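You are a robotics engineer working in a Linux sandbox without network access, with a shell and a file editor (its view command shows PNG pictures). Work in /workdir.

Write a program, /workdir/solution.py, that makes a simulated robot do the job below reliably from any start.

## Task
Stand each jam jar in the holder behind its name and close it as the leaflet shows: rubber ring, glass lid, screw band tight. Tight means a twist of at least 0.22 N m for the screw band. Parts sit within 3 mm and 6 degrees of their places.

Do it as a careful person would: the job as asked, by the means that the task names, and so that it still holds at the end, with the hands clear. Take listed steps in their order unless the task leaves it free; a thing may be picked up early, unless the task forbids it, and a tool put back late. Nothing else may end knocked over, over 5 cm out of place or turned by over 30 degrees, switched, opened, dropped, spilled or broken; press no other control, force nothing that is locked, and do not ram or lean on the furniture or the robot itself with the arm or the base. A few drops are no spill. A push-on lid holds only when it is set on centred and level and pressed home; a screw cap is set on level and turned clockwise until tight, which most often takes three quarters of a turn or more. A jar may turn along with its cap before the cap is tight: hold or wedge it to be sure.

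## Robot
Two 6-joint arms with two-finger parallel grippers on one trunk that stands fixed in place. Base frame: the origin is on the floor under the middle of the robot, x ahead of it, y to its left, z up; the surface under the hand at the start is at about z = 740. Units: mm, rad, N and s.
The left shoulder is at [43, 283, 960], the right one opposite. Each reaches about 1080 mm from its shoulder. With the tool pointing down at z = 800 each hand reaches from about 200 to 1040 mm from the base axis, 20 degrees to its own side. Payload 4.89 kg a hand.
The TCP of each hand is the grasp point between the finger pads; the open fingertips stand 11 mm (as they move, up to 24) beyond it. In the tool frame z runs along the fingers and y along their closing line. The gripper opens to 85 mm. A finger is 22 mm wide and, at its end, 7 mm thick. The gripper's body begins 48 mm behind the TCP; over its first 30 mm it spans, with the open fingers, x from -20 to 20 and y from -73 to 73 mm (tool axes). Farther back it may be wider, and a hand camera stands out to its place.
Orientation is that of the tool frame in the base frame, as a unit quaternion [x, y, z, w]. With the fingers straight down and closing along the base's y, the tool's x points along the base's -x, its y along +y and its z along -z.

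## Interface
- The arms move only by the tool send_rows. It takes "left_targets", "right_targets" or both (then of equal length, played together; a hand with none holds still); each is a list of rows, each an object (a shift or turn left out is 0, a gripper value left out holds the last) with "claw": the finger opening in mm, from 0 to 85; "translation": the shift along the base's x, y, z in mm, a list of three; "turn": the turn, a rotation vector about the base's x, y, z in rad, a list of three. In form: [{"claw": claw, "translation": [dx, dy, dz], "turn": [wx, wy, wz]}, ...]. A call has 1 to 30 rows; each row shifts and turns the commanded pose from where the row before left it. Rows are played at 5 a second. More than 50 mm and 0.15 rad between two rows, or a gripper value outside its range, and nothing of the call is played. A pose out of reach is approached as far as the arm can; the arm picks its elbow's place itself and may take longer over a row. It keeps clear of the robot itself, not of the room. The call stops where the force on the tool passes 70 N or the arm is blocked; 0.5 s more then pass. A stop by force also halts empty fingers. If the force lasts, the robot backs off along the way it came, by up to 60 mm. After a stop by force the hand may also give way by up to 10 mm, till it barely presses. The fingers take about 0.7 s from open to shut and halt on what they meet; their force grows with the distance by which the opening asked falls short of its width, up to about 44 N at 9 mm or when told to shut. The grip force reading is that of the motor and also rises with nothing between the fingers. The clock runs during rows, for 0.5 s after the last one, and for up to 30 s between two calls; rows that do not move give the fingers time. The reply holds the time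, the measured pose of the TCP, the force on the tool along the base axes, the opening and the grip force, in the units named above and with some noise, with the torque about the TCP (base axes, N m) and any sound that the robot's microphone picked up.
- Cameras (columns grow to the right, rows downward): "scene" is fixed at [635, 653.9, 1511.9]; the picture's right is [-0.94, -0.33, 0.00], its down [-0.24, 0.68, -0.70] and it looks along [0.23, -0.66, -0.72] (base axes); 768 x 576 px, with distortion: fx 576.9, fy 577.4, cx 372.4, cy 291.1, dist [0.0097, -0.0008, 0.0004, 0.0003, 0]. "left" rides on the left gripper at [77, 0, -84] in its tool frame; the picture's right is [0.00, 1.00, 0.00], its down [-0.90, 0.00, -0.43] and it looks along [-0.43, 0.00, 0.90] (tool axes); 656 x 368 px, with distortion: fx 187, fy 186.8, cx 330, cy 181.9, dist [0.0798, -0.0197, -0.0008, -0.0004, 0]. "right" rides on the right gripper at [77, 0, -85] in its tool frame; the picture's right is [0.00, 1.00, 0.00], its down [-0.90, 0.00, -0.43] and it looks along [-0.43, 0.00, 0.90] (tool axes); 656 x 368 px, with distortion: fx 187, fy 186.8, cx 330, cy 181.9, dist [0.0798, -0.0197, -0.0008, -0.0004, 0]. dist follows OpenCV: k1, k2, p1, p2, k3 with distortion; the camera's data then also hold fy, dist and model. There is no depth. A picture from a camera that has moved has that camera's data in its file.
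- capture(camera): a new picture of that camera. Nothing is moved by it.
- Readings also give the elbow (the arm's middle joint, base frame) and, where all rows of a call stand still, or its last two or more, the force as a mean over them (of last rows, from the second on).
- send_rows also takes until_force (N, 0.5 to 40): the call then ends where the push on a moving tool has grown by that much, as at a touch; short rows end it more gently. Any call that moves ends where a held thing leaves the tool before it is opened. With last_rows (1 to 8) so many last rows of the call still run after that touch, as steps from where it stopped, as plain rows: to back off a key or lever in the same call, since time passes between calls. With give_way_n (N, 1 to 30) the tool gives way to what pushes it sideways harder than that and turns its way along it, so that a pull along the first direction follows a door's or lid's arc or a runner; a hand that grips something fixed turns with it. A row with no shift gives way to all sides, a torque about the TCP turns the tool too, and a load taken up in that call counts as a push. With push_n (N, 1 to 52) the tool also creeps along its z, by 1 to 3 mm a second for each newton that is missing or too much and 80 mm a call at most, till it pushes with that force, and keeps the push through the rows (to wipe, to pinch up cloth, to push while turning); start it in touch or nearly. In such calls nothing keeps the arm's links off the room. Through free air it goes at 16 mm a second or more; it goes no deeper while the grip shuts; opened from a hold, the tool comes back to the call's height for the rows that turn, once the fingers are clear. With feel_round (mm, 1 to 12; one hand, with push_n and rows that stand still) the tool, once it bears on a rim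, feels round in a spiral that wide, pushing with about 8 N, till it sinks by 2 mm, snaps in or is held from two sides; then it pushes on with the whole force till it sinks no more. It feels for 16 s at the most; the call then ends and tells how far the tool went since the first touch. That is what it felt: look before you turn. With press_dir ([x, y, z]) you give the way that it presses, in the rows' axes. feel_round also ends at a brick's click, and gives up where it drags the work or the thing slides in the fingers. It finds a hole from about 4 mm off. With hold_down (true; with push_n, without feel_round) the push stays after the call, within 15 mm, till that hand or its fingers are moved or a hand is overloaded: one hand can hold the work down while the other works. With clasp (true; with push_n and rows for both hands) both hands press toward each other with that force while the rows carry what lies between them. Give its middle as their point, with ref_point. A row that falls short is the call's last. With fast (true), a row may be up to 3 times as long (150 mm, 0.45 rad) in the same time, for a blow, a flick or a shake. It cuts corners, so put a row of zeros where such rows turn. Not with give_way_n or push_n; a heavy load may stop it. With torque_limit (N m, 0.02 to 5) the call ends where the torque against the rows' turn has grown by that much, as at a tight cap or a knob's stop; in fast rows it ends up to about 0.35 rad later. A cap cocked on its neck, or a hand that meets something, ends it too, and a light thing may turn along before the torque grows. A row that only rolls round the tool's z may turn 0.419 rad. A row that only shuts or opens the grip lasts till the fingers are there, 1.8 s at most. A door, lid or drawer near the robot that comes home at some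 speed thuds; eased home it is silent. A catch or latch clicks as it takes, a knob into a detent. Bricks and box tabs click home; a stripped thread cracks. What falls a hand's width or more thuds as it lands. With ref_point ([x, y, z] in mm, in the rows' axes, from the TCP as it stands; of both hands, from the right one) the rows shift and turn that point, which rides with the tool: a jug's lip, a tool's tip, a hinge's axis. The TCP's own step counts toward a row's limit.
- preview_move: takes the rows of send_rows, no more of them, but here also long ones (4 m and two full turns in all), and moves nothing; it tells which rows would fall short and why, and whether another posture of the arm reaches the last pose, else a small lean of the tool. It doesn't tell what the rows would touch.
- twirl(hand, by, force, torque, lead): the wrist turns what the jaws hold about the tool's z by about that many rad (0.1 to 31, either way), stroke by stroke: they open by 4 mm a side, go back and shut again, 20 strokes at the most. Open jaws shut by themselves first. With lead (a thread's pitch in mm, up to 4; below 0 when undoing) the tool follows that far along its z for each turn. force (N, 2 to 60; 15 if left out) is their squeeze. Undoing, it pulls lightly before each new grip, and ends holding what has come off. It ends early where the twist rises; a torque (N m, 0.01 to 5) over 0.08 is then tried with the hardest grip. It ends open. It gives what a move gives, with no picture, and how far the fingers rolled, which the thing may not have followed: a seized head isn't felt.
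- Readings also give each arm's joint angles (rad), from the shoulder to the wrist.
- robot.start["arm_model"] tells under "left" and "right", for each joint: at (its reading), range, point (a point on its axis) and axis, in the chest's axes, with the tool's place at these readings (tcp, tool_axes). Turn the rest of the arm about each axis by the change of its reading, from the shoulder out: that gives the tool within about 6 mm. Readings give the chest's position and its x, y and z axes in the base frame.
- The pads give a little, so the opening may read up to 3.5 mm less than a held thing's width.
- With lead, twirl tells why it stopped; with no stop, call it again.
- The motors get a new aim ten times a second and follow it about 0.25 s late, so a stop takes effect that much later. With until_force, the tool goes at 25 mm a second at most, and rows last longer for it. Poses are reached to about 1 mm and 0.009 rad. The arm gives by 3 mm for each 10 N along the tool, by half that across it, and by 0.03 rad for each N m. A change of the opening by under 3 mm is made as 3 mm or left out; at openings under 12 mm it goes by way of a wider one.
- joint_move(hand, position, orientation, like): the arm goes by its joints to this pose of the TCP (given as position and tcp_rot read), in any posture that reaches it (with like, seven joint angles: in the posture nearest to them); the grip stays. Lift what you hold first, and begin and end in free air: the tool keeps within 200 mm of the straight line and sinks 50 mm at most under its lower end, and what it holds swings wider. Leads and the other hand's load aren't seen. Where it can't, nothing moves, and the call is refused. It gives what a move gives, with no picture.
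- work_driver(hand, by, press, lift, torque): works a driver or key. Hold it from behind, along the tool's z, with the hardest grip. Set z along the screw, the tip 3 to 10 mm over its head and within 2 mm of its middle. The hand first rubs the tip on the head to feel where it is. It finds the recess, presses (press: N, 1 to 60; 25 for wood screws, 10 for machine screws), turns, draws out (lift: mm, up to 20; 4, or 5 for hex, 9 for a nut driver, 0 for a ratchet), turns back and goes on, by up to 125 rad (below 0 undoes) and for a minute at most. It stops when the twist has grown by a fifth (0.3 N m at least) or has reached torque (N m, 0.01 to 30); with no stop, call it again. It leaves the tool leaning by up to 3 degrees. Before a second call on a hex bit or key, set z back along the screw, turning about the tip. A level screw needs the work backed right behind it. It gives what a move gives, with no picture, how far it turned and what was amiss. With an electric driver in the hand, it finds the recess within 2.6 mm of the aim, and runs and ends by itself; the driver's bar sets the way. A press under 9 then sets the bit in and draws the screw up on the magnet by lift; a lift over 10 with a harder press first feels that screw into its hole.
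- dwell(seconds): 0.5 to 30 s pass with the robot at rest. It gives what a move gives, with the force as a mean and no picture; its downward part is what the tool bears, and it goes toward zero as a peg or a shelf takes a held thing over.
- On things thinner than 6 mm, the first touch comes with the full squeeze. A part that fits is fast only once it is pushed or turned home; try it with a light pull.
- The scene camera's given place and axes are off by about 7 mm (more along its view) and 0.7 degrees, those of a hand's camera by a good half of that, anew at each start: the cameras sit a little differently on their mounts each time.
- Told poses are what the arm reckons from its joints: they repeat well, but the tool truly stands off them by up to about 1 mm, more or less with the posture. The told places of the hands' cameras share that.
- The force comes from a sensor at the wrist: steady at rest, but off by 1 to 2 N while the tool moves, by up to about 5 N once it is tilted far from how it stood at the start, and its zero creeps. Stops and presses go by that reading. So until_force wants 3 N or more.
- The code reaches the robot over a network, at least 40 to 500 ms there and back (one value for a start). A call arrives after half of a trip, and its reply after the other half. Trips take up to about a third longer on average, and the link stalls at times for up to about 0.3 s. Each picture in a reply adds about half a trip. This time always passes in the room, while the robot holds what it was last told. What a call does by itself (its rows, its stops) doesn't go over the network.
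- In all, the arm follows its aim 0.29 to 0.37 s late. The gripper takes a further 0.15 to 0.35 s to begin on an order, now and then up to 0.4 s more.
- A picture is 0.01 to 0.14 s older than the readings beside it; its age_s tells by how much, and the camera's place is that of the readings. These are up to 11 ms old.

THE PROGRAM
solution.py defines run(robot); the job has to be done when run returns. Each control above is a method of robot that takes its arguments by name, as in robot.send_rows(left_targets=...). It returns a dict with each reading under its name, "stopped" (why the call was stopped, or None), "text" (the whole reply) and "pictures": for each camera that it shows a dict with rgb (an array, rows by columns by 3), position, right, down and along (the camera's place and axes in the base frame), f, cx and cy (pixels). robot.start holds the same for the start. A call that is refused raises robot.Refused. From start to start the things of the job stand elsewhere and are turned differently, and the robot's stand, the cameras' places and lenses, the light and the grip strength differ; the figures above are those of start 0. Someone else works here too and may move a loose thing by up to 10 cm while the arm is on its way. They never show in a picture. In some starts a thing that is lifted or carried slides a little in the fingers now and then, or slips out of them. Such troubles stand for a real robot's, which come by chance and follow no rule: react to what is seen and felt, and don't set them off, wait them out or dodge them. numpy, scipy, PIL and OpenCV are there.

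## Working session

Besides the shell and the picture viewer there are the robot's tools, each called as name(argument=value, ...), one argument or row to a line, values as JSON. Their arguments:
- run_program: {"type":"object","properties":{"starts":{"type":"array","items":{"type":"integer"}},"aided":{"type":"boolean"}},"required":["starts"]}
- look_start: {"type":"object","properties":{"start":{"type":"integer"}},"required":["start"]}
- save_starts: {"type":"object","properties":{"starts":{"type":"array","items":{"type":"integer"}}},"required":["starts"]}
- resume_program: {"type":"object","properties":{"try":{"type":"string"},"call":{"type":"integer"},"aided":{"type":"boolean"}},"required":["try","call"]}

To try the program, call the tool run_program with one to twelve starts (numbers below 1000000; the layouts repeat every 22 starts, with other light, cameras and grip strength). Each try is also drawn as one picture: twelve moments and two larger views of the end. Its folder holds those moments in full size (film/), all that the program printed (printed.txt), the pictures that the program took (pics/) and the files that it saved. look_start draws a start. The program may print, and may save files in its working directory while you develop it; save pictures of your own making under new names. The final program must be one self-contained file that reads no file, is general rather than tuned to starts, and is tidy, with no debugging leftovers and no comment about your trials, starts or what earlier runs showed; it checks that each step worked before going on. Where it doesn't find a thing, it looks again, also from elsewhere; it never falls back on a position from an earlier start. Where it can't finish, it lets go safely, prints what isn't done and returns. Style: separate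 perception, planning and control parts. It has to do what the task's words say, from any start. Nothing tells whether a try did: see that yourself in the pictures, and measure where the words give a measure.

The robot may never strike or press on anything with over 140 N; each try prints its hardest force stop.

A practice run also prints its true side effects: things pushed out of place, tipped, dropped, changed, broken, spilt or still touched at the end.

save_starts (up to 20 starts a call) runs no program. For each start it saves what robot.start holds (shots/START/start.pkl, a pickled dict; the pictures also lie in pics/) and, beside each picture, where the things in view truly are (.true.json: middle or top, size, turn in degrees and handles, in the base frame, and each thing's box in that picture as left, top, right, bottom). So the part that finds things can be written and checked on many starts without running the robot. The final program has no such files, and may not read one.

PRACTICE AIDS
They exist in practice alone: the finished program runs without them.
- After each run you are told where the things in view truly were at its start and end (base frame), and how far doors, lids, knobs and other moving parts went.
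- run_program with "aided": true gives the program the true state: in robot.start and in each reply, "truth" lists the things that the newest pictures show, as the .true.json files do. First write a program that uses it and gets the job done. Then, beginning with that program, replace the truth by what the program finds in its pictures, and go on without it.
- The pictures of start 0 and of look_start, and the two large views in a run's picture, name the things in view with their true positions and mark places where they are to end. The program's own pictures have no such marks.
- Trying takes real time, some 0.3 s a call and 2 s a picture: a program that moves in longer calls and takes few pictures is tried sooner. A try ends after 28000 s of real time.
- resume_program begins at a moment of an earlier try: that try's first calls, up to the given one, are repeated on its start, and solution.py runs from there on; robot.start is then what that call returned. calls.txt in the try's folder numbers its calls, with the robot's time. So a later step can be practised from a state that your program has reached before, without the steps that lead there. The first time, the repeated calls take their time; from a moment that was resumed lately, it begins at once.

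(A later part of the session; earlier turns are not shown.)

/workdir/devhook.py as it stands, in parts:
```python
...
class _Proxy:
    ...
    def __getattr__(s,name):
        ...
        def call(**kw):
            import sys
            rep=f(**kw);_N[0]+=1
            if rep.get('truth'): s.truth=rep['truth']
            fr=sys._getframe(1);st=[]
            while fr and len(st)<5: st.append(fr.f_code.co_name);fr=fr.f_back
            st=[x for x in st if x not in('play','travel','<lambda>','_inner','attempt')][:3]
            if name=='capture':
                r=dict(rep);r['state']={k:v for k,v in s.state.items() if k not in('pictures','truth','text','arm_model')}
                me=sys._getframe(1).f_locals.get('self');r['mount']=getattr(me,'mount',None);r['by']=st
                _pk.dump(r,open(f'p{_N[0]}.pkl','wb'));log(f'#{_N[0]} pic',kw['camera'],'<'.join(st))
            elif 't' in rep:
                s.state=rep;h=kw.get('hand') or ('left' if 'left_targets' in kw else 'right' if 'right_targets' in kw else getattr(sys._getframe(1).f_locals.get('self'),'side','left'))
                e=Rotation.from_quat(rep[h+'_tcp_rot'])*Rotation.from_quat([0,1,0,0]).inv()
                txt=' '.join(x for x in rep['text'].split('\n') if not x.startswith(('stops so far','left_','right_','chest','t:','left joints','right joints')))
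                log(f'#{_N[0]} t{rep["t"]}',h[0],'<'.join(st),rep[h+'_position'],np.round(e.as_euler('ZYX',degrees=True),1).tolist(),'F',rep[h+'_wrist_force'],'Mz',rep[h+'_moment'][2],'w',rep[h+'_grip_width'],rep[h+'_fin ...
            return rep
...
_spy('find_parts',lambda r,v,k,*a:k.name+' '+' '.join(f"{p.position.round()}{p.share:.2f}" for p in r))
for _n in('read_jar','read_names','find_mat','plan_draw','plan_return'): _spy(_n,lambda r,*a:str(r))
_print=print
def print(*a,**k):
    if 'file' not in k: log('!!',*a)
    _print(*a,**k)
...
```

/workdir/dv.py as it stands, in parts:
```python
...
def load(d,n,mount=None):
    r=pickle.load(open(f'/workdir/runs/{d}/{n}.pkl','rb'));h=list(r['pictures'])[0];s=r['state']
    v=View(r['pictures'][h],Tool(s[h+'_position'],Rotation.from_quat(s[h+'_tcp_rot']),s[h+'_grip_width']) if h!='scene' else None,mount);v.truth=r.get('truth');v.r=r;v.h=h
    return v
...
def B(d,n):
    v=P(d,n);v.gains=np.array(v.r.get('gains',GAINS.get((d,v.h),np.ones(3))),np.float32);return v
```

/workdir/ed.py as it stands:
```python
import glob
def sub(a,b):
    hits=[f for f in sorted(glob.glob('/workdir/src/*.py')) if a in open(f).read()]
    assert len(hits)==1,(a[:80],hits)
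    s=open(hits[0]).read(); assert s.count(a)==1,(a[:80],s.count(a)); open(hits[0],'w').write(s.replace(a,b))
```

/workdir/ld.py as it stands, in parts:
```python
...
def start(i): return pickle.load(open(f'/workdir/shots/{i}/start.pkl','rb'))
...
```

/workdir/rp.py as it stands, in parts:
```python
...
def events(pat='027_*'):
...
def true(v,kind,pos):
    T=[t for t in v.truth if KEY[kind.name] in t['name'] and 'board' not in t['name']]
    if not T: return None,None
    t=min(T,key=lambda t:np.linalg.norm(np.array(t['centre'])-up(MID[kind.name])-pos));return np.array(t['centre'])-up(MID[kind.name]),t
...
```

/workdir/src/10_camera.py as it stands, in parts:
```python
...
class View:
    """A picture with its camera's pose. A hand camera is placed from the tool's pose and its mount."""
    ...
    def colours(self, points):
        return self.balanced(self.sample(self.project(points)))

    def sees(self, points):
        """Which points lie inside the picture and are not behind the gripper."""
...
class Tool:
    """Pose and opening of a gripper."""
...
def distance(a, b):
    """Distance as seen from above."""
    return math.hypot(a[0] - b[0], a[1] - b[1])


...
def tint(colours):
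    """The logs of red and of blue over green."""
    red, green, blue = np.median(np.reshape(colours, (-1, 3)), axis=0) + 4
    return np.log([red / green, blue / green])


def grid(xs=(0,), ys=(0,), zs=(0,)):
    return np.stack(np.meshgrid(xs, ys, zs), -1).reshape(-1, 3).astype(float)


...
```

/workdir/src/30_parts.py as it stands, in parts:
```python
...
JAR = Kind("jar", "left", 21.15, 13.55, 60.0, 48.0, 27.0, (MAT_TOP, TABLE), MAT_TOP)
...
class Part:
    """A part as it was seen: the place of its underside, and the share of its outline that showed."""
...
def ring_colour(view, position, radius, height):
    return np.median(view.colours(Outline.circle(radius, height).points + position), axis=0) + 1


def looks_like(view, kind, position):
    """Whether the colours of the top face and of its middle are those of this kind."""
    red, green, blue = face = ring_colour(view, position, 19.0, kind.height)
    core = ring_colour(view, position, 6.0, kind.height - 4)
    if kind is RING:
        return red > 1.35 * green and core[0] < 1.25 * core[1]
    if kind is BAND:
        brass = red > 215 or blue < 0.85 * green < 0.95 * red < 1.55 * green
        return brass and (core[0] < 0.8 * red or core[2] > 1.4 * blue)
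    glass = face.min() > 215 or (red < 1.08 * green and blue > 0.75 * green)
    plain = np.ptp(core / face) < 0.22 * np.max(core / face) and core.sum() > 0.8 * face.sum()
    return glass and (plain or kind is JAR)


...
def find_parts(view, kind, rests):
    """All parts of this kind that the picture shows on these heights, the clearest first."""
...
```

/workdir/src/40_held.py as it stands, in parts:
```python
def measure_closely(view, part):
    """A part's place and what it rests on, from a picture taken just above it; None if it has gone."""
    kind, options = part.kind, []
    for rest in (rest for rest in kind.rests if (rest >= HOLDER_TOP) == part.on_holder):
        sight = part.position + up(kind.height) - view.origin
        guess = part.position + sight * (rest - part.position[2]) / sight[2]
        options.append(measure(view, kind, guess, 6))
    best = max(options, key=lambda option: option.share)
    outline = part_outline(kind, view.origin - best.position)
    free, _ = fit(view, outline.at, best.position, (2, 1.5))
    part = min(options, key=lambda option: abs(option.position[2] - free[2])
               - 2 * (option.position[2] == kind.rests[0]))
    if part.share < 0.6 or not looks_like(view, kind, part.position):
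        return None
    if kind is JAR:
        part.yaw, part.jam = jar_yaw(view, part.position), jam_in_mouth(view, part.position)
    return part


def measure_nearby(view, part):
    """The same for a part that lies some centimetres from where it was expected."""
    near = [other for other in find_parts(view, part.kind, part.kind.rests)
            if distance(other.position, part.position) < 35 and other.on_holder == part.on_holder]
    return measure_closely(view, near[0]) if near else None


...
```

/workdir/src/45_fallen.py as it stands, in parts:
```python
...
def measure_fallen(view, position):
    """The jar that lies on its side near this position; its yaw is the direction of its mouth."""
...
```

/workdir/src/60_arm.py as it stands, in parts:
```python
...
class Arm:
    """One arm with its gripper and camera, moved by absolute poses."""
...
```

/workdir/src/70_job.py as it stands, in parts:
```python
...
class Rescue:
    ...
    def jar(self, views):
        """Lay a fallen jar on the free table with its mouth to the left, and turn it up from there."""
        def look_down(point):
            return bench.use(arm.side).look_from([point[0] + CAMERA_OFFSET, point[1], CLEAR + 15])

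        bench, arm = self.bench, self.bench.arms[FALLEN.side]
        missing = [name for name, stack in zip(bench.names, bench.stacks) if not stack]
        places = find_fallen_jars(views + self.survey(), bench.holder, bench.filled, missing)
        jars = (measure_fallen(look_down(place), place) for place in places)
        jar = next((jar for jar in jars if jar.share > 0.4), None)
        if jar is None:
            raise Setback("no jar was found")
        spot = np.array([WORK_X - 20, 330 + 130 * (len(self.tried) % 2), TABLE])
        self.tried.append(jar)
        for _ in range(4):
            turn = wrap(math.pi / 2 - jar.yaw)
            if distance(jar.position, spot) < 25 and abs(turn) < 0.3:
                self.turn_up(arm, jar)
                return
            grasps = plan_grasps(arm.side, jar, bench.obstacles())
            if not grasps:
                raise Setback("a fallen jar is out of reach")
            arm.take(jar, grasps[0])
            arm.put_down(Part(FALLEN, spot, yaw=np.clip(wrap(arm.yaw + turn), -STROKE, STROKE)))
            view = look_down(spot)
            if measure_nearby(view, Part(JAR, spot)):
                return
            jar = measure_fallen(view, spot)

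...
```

```bash
cd /workdir
cat > t60.py <<'EOF'
# camera statistics of start pictures, against the same layout's other starts
import pickle,glob,sys,numpy as np,cv2,os
np.set_printoptions(precision=2,suppress=True,linewidth=200)
def stats(rgb):
    f=rgb.astype(np.float32);g=f.mean(2)
    m=(g>70)&(f.max(2)<240)
    s=cv2.GaussianBlur(f,(0,0),2)
    lap=cv2.Laplacian(g,cv2.CV_32F)
    flat=np.abs(cv2.Laplacian(cv2.GaussianBlur(g,(0,0),2),cv2.CV_32F))<0.15
    e1=np.hypot(*np.gradient(g));e2=np.hypot(*np.gradient(cv2.GaussianBlur(g,(0,0),1.5)))
    top=e2>np.percentile(e2,99)
    return [np.median(np.log(s[m][:,0]/s[m][:,1])),np.median(np.log(s[m][:,2]/s[m][:,1])),np.percentile(g,75),(f.max(2)>250).mean(),np.std(lap[flat&m])/4.5,e1[top].mean()/e2[top].mean()]
R={}
for d in glob.glob('shots/*'):
    s=int(d.split('/')[1]);p=pickle.load(open(d+'/start.pkl','rb'))['pictures']
    for c in('left','right'): R[s,c]=stats(p[c]['rgb'])
for d in glob.glob('runs/03[4-9]_*')+glob.glob('runs/04*'):
    s=int(d.split('start')[1])
    for c in('left','right'):
        if os.path.exists(f'{d}/pics/000_{c}.png'): R[s,c]=stats(cv2.imread(f'{d}/pics/000_{c}.png')[...,::-1])
K=sorted(R);A=np.array([R[k] for k in K]);D=A.copy()
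for i,(s,c) in enumerate(K):
    same=[j for j,(s2,c2) in enumerate(K) if c2==c and s2%22==s%22]
    D[i,:2]-=np.median(A[same,:2],0);D[i,2]/=np.median(A[same,2])
print(len(K))
for j,nm in enumerate(('red','blue','bright','sat','grain','sharp')):
    o=np.argsort(D[:,j]);print(nm,np.percentile(D[:,j],[2,16,50,84,98]),'| low',[(K[i][0],K[i][1][0],round(float(D[i,j]),2)) for i in o[:4]],'| high',[(K[i][0],K[i][1][0],round(float(D[i,j]),2)) for i in o[::-1][:5]])
EOF
python3 t60.py
```

```text
216
red [-0.09 -0.03  0.    0.04  0.21] | low [(307, 'r', -0.15), (109, 'r', -0.12), (121, 'l', -0.12), (312, 'r', -0.1)] | high [(30, 'l', 0.32), (110, 'r', 0.3), (25, 'l', 0.29), (123, 'l', 0.28), (207, 'l', 0.21)]
blue [-0.15 -0.03  0.    0.03  0.07] | low [(110, 'r', -0.24), (30, 'l', -0.21), (21, 'r', -0.18), (25, 'l', -0.16)] | high [(307, 'r', 0.14), (109, 'r', 0.11), (121, 'l', 0.1), (9, 'l', 0.07), (140, 'l', 0.07)]
bright [0.77 0.89 1.   1.13 1.3 ] | low [(32, 'r', 0.68), (311, 'r', 0.68), (123, 'l', 0.74), (2, 'r', 0.75)] | high [(9, 'l', 1.39), (319, 'l', 1.38), (105, 'l', 1.33), (307, 'r', 1.32), (317, 'l', 1.31)]
sat [0.   0.   0.   0.01 0.03] | low [(1, 'l', 0.0), (3, 'r', 0.0), (3, 'l', 0.0), (2, 'r', 0.0)] | high [(319, 'l', 0.06), (142, 'r', 0.04), (25, 'l', 0.04), (30, 'l', 0.04), (123, 'r', 0.03)]
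grain [0.58 0.74 1.14 1.52 1.79] | low [(128, 'r', 0.47), (100, 'r', 0.48), (3, 'r', 0.51), (2, 'r', 0.51)] | high [(126, 'r', 2.15), (310, 'r', 2.08), (305, 'l', 2.04), (103, 'r', 1.81), (10, 'l', 1.79)]
sharp [1.47 1.54 1.7  1.85 1.92] | low [(145, 'r', 1.43), (128, 'r', 1.45), (138, 'l', 1.45), (145, 'l', 1.46)] | high [(32, 'l', 2.02), (36, 'l', 1.98), (9, 'l', 1.96), (38, 'l', 1.93), (203, 'l', 1.93)]
```

save_starts(
  starts=[320,321,322,323,324,325,326,327,328,329,330,331,332,333,334,335,336,337,338,339],
)

```text
shots/320: start.pkl, pics/000_scene.true.json, pics/000_right.true.json, pics/000_left.true.json
shots/321: start.pkl, pics/000_scene.true.json, pics/000_right.true.json, pics/000_left.true.json
shots/322: start.pkl, pics/000_scene.true.json, pics/000_right.true.json, pics/000_left.true.json
shots/323: start.pkl, pics/000_scene.true.json, pics/000_right.true.json, pics/000_left.true.json
shots/324: start.pkl, pics/000_scene.true.json, pics/000_right.true.json, pics/000_left.true.json
shots/325: start.pkl, pics/000_scene.true.json, pics/000_right.true.json, pics/000_left.true.json
shots/326: start.pkl, pics/000_scene.true.json, pics/000_right.true.json, pics/000_left.true.json
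shots/327: start.pkl, pics/000_scene.true.json, pics/000_right.true.json, pics/000_left.true.json
shots/328: start.pkl, pics/000_scene.true.json, pics/000_right.true.json, pics/000_left.true.json
shots/329: start.pkl, pics/000_scene.true.json, pics/000_right.true.json, pics/000_left.true.json
shots/330: start.pkl, pics/000_scene.true.json, pics/000_right.true.json, pics/000_left.true.json
shots/331: start.pkl, pics/000_scene.true.json, pics/000_right.true.json, pics/000_left.true.json
shots/332: start.pkl, pics/000_scene.true.json, pics/000_right.true.json, pics/000_left.true.json
shots/333: start.pkl, pics/000_scene.true.json, pics/000_right.true.json, pics/000_left.true.json
shots/334: start.pkl, pics/000_scene.true.json, pics/000_right.true.json, pics/000_left.true.json
shots/335: start.pkl, pics/000_scene.true.json, pics/000_right.true.json, pics/000_left.true.json
shots/336: start.pkl, pics/000_scene.true.json, pics/000_right.true.json, pics/000_left.true.json
shots/337: start.pkl, pics/000_scene.true.json, pics/000_right.true.json, pics/000_left.true.json
shots/338: start.pkl, pics/000_scene.true.json, pics/000_right.true.json, pics/000_left.true.json
shots/339: start.pkl, pics/000_scene.true.json, pics/000_right.true.json, pics/000_left.true.json
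```

save_starts(
  starts=[340,341,342,343,344,345,346,347,348,349,350,351,352,353,354,355,356,357,358,359],
)

```text
shots/340: start.pkl, pics/000_scene.true.json, pics/000_right.true.json, pics/000_left.true.json
shots/341: start.pkl, pics/000_scene.true.json, pics/000_right.true.json, pics/000_left.true.json
shots/342: start.pkl, pics/000_scene.true.json, pics/000_right.true.json, pics/000_left.true.json
shots/343: start.pkl, pics/000_scene.true.json, pics/000_right.true.json, pics/000_left.true.json
shots/344: start.pkl, pics/000_scene.true.json, pics/000_right.true.json, pics/000_left.true.json
shots/345: start.pkl, pics/000_scene.true.json, pics/000_right.true.json, pics/000_left.true.json
shots/346: start.pkl, pics/000_scene.true.json, pics/000_right.true.json, pics/000_left.true.json
shots/347: start.pkl, pics/000_scene.true.json, pics/000_right.true.json, pics/000_left.true.json
shots/348: start.pkl, pics/000_scene.true.json, pics/000_right.true.json, pics/000_left.true.json
shots/349: start.pkl, pics/000_scene.true.json, pics/000_right.true.json, pics/000_left.true.json
shots/350: start.pkl, pics/000_scene.true.json, pics/000_right.true.json, pics/000_left.true.json
shots/351: start.pkl, pics/000_scene.true.json, pics/000_right.true.json, pics/000_left.true.json
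shots/352: start.pkl, pics/000_scene.true.json, pics/000_right.true.json, pics/000_left.true.json
shots/353: start.pkl, pics/000_scene.true.json, pics/000_right.true.json, pics/000_left.true.json
shots/354: start.pkl, pics/000_scene.true.json, pics/000_right.true.json, pics/000_left.true.json
shots/355: start.pkl, pics/000_scene.true.json, pics/000_right.true.json, pics/000_left.true.json
shots/356: start.pkl, pics/000_scene.true.json, pics/000_right.true.json, pics/000_left.true.json
shots/357: start.pkl, pics/000_scene.true.json, pics/000_right.true.json, pics/000_left.true.json
shots/358: start.pkl, pics/000_scene.true.json, pics/000_right.true.json, pics/000_left.true.json
shots/359: start.pkl, pics/000_scene.true.json, pics/000_right.true.json, pics/000_left.true.json
```

save_starts(
  starts=[360,361,362,363,364,365,366,367,368,369,370,371,372,373,374,375,376,377,378,379],
)

```text
shots/360: start.pkl, pics/000_scene.true.json, pics/000_right.true.json, pics/000_left.true.json
shots/361: start.pkl, pics/000_scene.true.json, pics/000_right.true.json, pics/000_left.true.json
shots/362: start.pkl, pics/000_scene.true.json, pics/000_right.true.json, pics/000_left.true.json
shots/363: start.pkl, pics/000_scene.true.json, pics/000_right.true.json, pics/000_left.true.json
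shots/364: start.pkl, pics/000_scene.true.json, pics/000_right.true.json, pics/000_left.true.json
shots/365: start.pkl, pics/000_scene.true.json, pics/000_right.true.json, pics/000_left.true.json
shots/366: start.pkl, pics/000_scene.true.json, pics/000_right.true.json, pics/000_left.true.json
shots/367: start.pkl, pics/000_scene.true.json, pics/000_right.true.json, pics/000_left.true.json
shots/368: start.pkl, pics/000_scene.true.json, pics/000_right.true.json, pics/000_left.true.json
shots/369: start.pkl, pics/000_scene.true.json, pics/000_right.true.json, pics/000_left.true.json
shots/370: start.pkl, pics/000_scene.true.json, pics/000_right.true.json, pics/000_left.true.json
shots/371: start.pkl, pics/000_scene.true.json, pics/000_right.true.json, pics/000_left.true.json
shots/372: start.pkl, pics/000_scene.true.json, pics/000_right.true.json, pics/000_left.true.json
shots/373: start.pkl, pics/000_scene.true.json, pics/000_right.true.json, pics/000_left.true.json
shots/374: start.pkl, pics/000_scene.true.json, pics/000_right.true.json, pics/000_left.true.json
shots/375: start.pkl, pics/000_scene.true.json, pics/000_right.true.json, pics/000_left.true.json
shots/376: start.pkl, pics/000_scene.true.json, pics/000_right.true.json, pics/000_left.true.json
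shots/377: start.pkl, pics/000_scene.true.json, pics/000_right.true.json, pics/000_left.true.json
shots/378: start.pkl, pics/000_scene.true.json, pics/000_right.true.json, pics/000_left.true.json
shots/379: start.pkl, pics/000_scene.true.json, pics/000_right.true.json, pics/000_left.true.json
```

```bash
cd /workdir; python3 t60.py
```

```text
336
red [-0.08 -0.04  0.    0.04  0.26] | low [(339, 'r', -0.13), (358, 'l', -0.1), (312, 'r', -0.1), (9, 'r', -0.09)] | high [(30, 'l', 0.32), (370, 'l', 0.3), (110, 'r', 0.29), (25, 'l', 0.29), (123, 'l', 0.28)]
blue [-0.18 -0.03  0.    0.03  0.07] | low [(21, 'r', -0.25), (355, 'r', -0.23), (110, 'r', -0.23), (30, 'l', -0.21)] | high [(339, 'r', 0.1), (121, 'l', 0.1), (348, 'r', 0.09), (36, 'l', 0.08), (14, 'l', 0.08)]
bright [0.69 0.88 1.   1.11 1.26] | low [(375, 'r', 0.58), (324, 'r', 0.62), (338, 'r', 0.63), (375, 'l', 0.66)] | high [(327, 'r', 1.4), (319, 'l', 1.38), (330, 'r', 1.3), (27, 'l', 1.28), (25, 'r', 1.28)]
sat [0.   0.   0.   0.   0.03] | low [(1, 'l', 0.0), (3, 'r', 0.0), (3, 'l', 0.0), (2, 'r', 0.0)] | high [(327, 'r', 0.09), (319, 'l', 0.06), (142, 'r', 0.04), (370, 'l', 0.04), (25, 'l', 0.04)]
grain [0.58 0.76 1.13 1.52 1.87] | low [(128, 'r', 0.47), (100, 'r', 0.48), (3, 'r', 0.51), (2, 'r', 0.51)] | high [(126, 'r', 2.15), (310, 'r', 2.08), (305, 'l', 2.04), (360, 'l', 1.97), (337, 'l', 1.91)]
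sharp [1.45 1.56 1.71 1.85 1.93] | low [(349, 'r', 1.42), (145, 'r', 1.43), (336, 'r', 1.45), (128, 'r', 1.45)] | high [(32, 'l', 2.02), (36, 'l', 1.98), (337, 'l', 1.98), (9, 'l', 1.96), (356, 'r', 1.95)]
```

```bash
cd /workdir; cat > t61.py <<'EOF'
from dv import *
import os
R={}
pts=grid(np.arange(600,790,10.),np.arange(-500,500,10.),(740,))
def stats(p,side):
    told=np.array([p[k] for k in('right','down','along')]).T
    Rr=Rotation.from_matrix(told@np.array([[0,1,0],[-0.9017,0,-0.4322],[-0.4322,0,0.9017]]))
    v=View(p,Tool(np.array(p['position'])-Rr.apply([77,0,-84.5]),Rr,85.))
    c=v.colours(pts[:,None])[:,0][v.sees(pts)]
    if len(c)<100: return None
    c=c[c[:,1]>np.percentile(c[:,1],50)]
    return [*tint(c),np.median(c[:,1])]
for d in glob.glob('shots/*'):
    s=int(d.split('/')[1]);p=pickle.load(open(d+'/start.pkl','rb'))['pictures']
    for c in('left','right'): R[s,c]=stats(p[c],c)
for d in glob.glob('runs/03[4-9]_*')+glob.glob('runs/04*'):
    s=int(d.split('start')[1])
    for c in('left','right'):
        j=json.load(open(f'{d}/pics/000_{c}.json'));j['rgb']=cv2.imread(f'{d}/pics/000_{c}.png')[...,::-1];R[s,c]=stats(j,c)
K=sorted(k for k in R if R[k]);A=np.array([R[k] for k in K]);D=A.copy()
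for i,(s,c) in enumerate(K):
    same=[j for j,(s2,c2) in enumerate(K) if s2%22==s%22]
    D[i,:2]-=np.median(A[same,:2],0);D[i,2]/=np.median(A[same,2])
print(len(K))
for j,nm in enumerate(('red','blue','bright')):
    o=np.argsort(D[:,j]);print(nm,np.percentile(D[:,j],[2,16,50,84,98]),'\n  low',[(K[i][0],K[i][1][0],round(float(D[i,j]),2)) for i in o[:8]],'\n  high',[(K[i][0],K[i][1][0],round(float(D[i,j]),2)) for i in o[::-1][:8]])
EOF
python3 t61.py
```

```text
336
red [-0.08 -0.02  0.    0.02  0.06] 
  low [(358, 'l', -0.1), (14, 'l', -0.1), (378, 'l', -0.09), (312, 'r', -0.09), (121, 'l', -0.08), (201, 'r', -0.08), (305, 'r', -0.08), (339, 'r', -0.08)] 
  high [(202, 'l', 0.17), (100, 'r', 0.11), (377, 'r', 0.08), (336, 'r', 0.08), (39, 'r', 0.07), (374, 'l', 0.06), (345, 'r', 0.06), (357, 'l', 0.06)]
blue [-0.05 -0.03 -0.    0.02  0.06] 
  low [(100, 'r', -0.1), (202, 'l', -0.1), (344, 'l', -0.07), (329, 'l', -0.07), (355, 'r', -0.06), (209, 'l', -0.05), (374, 'l', -0.05), (137, 'r', -0.05)] 
  high [(121, 'l', 0.09), (14, 'l', 0.08), (348, 'r', 0.08), (339, 'r', 0.08), (354, 'l', 0.07), (358, 'l', 0.07), (36, 'l', 0.07), (140, 'l', 0.06)]
bright [0.83 0.92 1.   1.1  1.22] 
  low [(137, 'l', 0.74), (2, 'r', 0.75), (341, 'l', 0.79), (358, 'r', 0.8), (301, 'l', 0.81), (313, 'l', 0.82), (326, 'r', 0.83), (343, 'r', 0.83)] 
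  high [(327, 'r', 1.37), (123, 'r', 1.3), (370, 'l', 1.26), (107, 'r', 1.25), (330, 'r', 1.25), (108, 'r', 1.23), (25, 'l', 1.22), (322, 'l', 1.22)]
```

```bash
cd /workdir; cat > t62.py <<'EOF'
from rp import *
from multiprocessing import Pool
import dv
jobs=[];S=Counter()
for pat in('034_*','035_*','036_*','037_*'):
    for d,n,by,f,t in events(pat):
        if f=='find_parts' and (d,n) not in jobs and 'search' in by and os.path.exists(f'runs/{d}/p{n}.pkl'):
            S[d,t[:3]]+=1
            if S[d,t[:3]] in(1,4,6,9) and t[:3] in('jar','rub'): jobs.append((d,n))
dv.looks_like=lambda *a:True
def one(j):
    v=B(*j);out=[]
    for p in dv.find_parts(v,JAR,JAR.rests):
        q,T=true(v,JAR,p.position)
        out.append((j,p.position,p.share,T is not None and distance(q,p.position)<12 and T['tilt']<5))
    return out
with Pool(2) as p: R=sum(p.map(one,jobs),[])
print(len(jobs),'true',np.percentile([r[2] for r in R if r[3]],[0,10,50,90]))
for r in sorted((r for r in R if not r[3]),key=lambda r:-r[2])[:14]: print(r)
EOF
OMP_NUM_THREADS=1 timeout 570 python3 t62.py
```

```text
165 true [0.57 0.7  0.83 0.91]
(('036_start128', 317), array([666.01,  37.95, 752.  ]), np.float64(0.9641025641025641), False)
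(('036_start131', 330), array([664.88, -27.42, 752.  ]), np.float64(0.9576719576719577), False)
(('036_start128', 317), array([745.64,  43.33, 752.  ]), np.float64(0.9333333333333333), False)
(('036_start131', 330), array([669.31,  54.89, 752.  ]), np.float64(0.8985507246376812), False)
(('036_start131', 324), array([748.94,  50.49, 752.  ]), np.float64(0.8952879581151832), False)
(('036_start131', 324), array([669.1 ,  54.97, 752.  ]), np.float64(0.8652849740932642), False)
(('036_start131', 330), array([744.3, -31.7, 752. ]), np.float64(0.8481675392670157), False)
(('036_start131', 330), array([748.89,  50.46, 752.  ]), np.float64(0.7717391304347826), False)
(('036_start131', 330), array([ 898.21, -156.26,  752.  ]), np.float64(0.6938775510204082), False)
(('034_start109', 158), array([ 899.42, -157.53,  752.  ]), np.float64(0.6906474820143885), False)
(('034_start102', 421), array([ 879.77, -196.58,  752.  ]), np.float64(0.6510416666666666), False)
(('035_start122', 154), array([ 864.91, -196.39,  752.  ]), np.float64(0.6354166666666666), False)
(('036_start130', 325), array([ 899.04, -182.1 ,  752.  ]), np.float64(0.6342857142857142), False)
(('037_start136', 172), array([753.29, -13.36, 752.  ]), np.float64(0.6321243523316062), False)
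```

```bash
cd /workdir; cat > e5.py <<'EOF'
from ed import sub
sub('''def looks_like(view, kind, position):
    """Whether the colours of the top face and of its middle are those of this kind."""
    red, green, blue = face = ring_colour(view, position, 19.0, kind.height)
    core = ring_colour(view, position, 6.0, kind.height - 4)
''','''def looks_like(view, part):
    """Whether the colours of the top face and of its middle suit the part's kind.

    A jar's outline, where it shows well, is like nothing else and needs no colours.
    """
    kind = part.kind
    red, green, blue = face = ring_colour(view, part.position, 19.0, kind.height)
    core = ring_colour(view, part.position, 6.0, kind.height - 4)
''')
sub('''    return glass and (plain or kind is JAR)
''','''    return (glass or part.share > 0.8) if kind is JAR else (glass and plain)
''')
sub('looks_like(view, kind, part.position):\n                found','looks_like(view, part):\n                found')
sub('not looks_like(view, kind, part.position):','not looks_like(view, part):')
sub('''        jars = (measure_fallen(look_down(place), place) for place in places)
''','''        jars = (measure_fallen(view, place) for place, view in zip(places, map(look_down, places))
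                if not measure_nearby(view, Part(JAR, place)))
''')
EOF
python3 e5.py; sed -i "s/r\['mount'\]=getattr(me,'mount',None);/r['mount']=getattr(me,'mount',None);r['gains']=getattr(me,'gains',np.ones(3));/; s/for _n in('read_jar',/for _n in('white_balance','read_jar',/" devhook.py; ./build.sh devhook.py; cat build.sh
```

```text
arity self.bench.tight.add(index) 1775
arity inspected.add(level) 1830
attr part.sum 283
#!/bin/bash
# build.sh [extra files]: concatenates src and extras into solution.py
cd /workdir; cat src/*.py "$@" > solution.py; python3 -c "import ast;ast.parse(open('solution.py').read())"
python3 /workdir/chk.py
```

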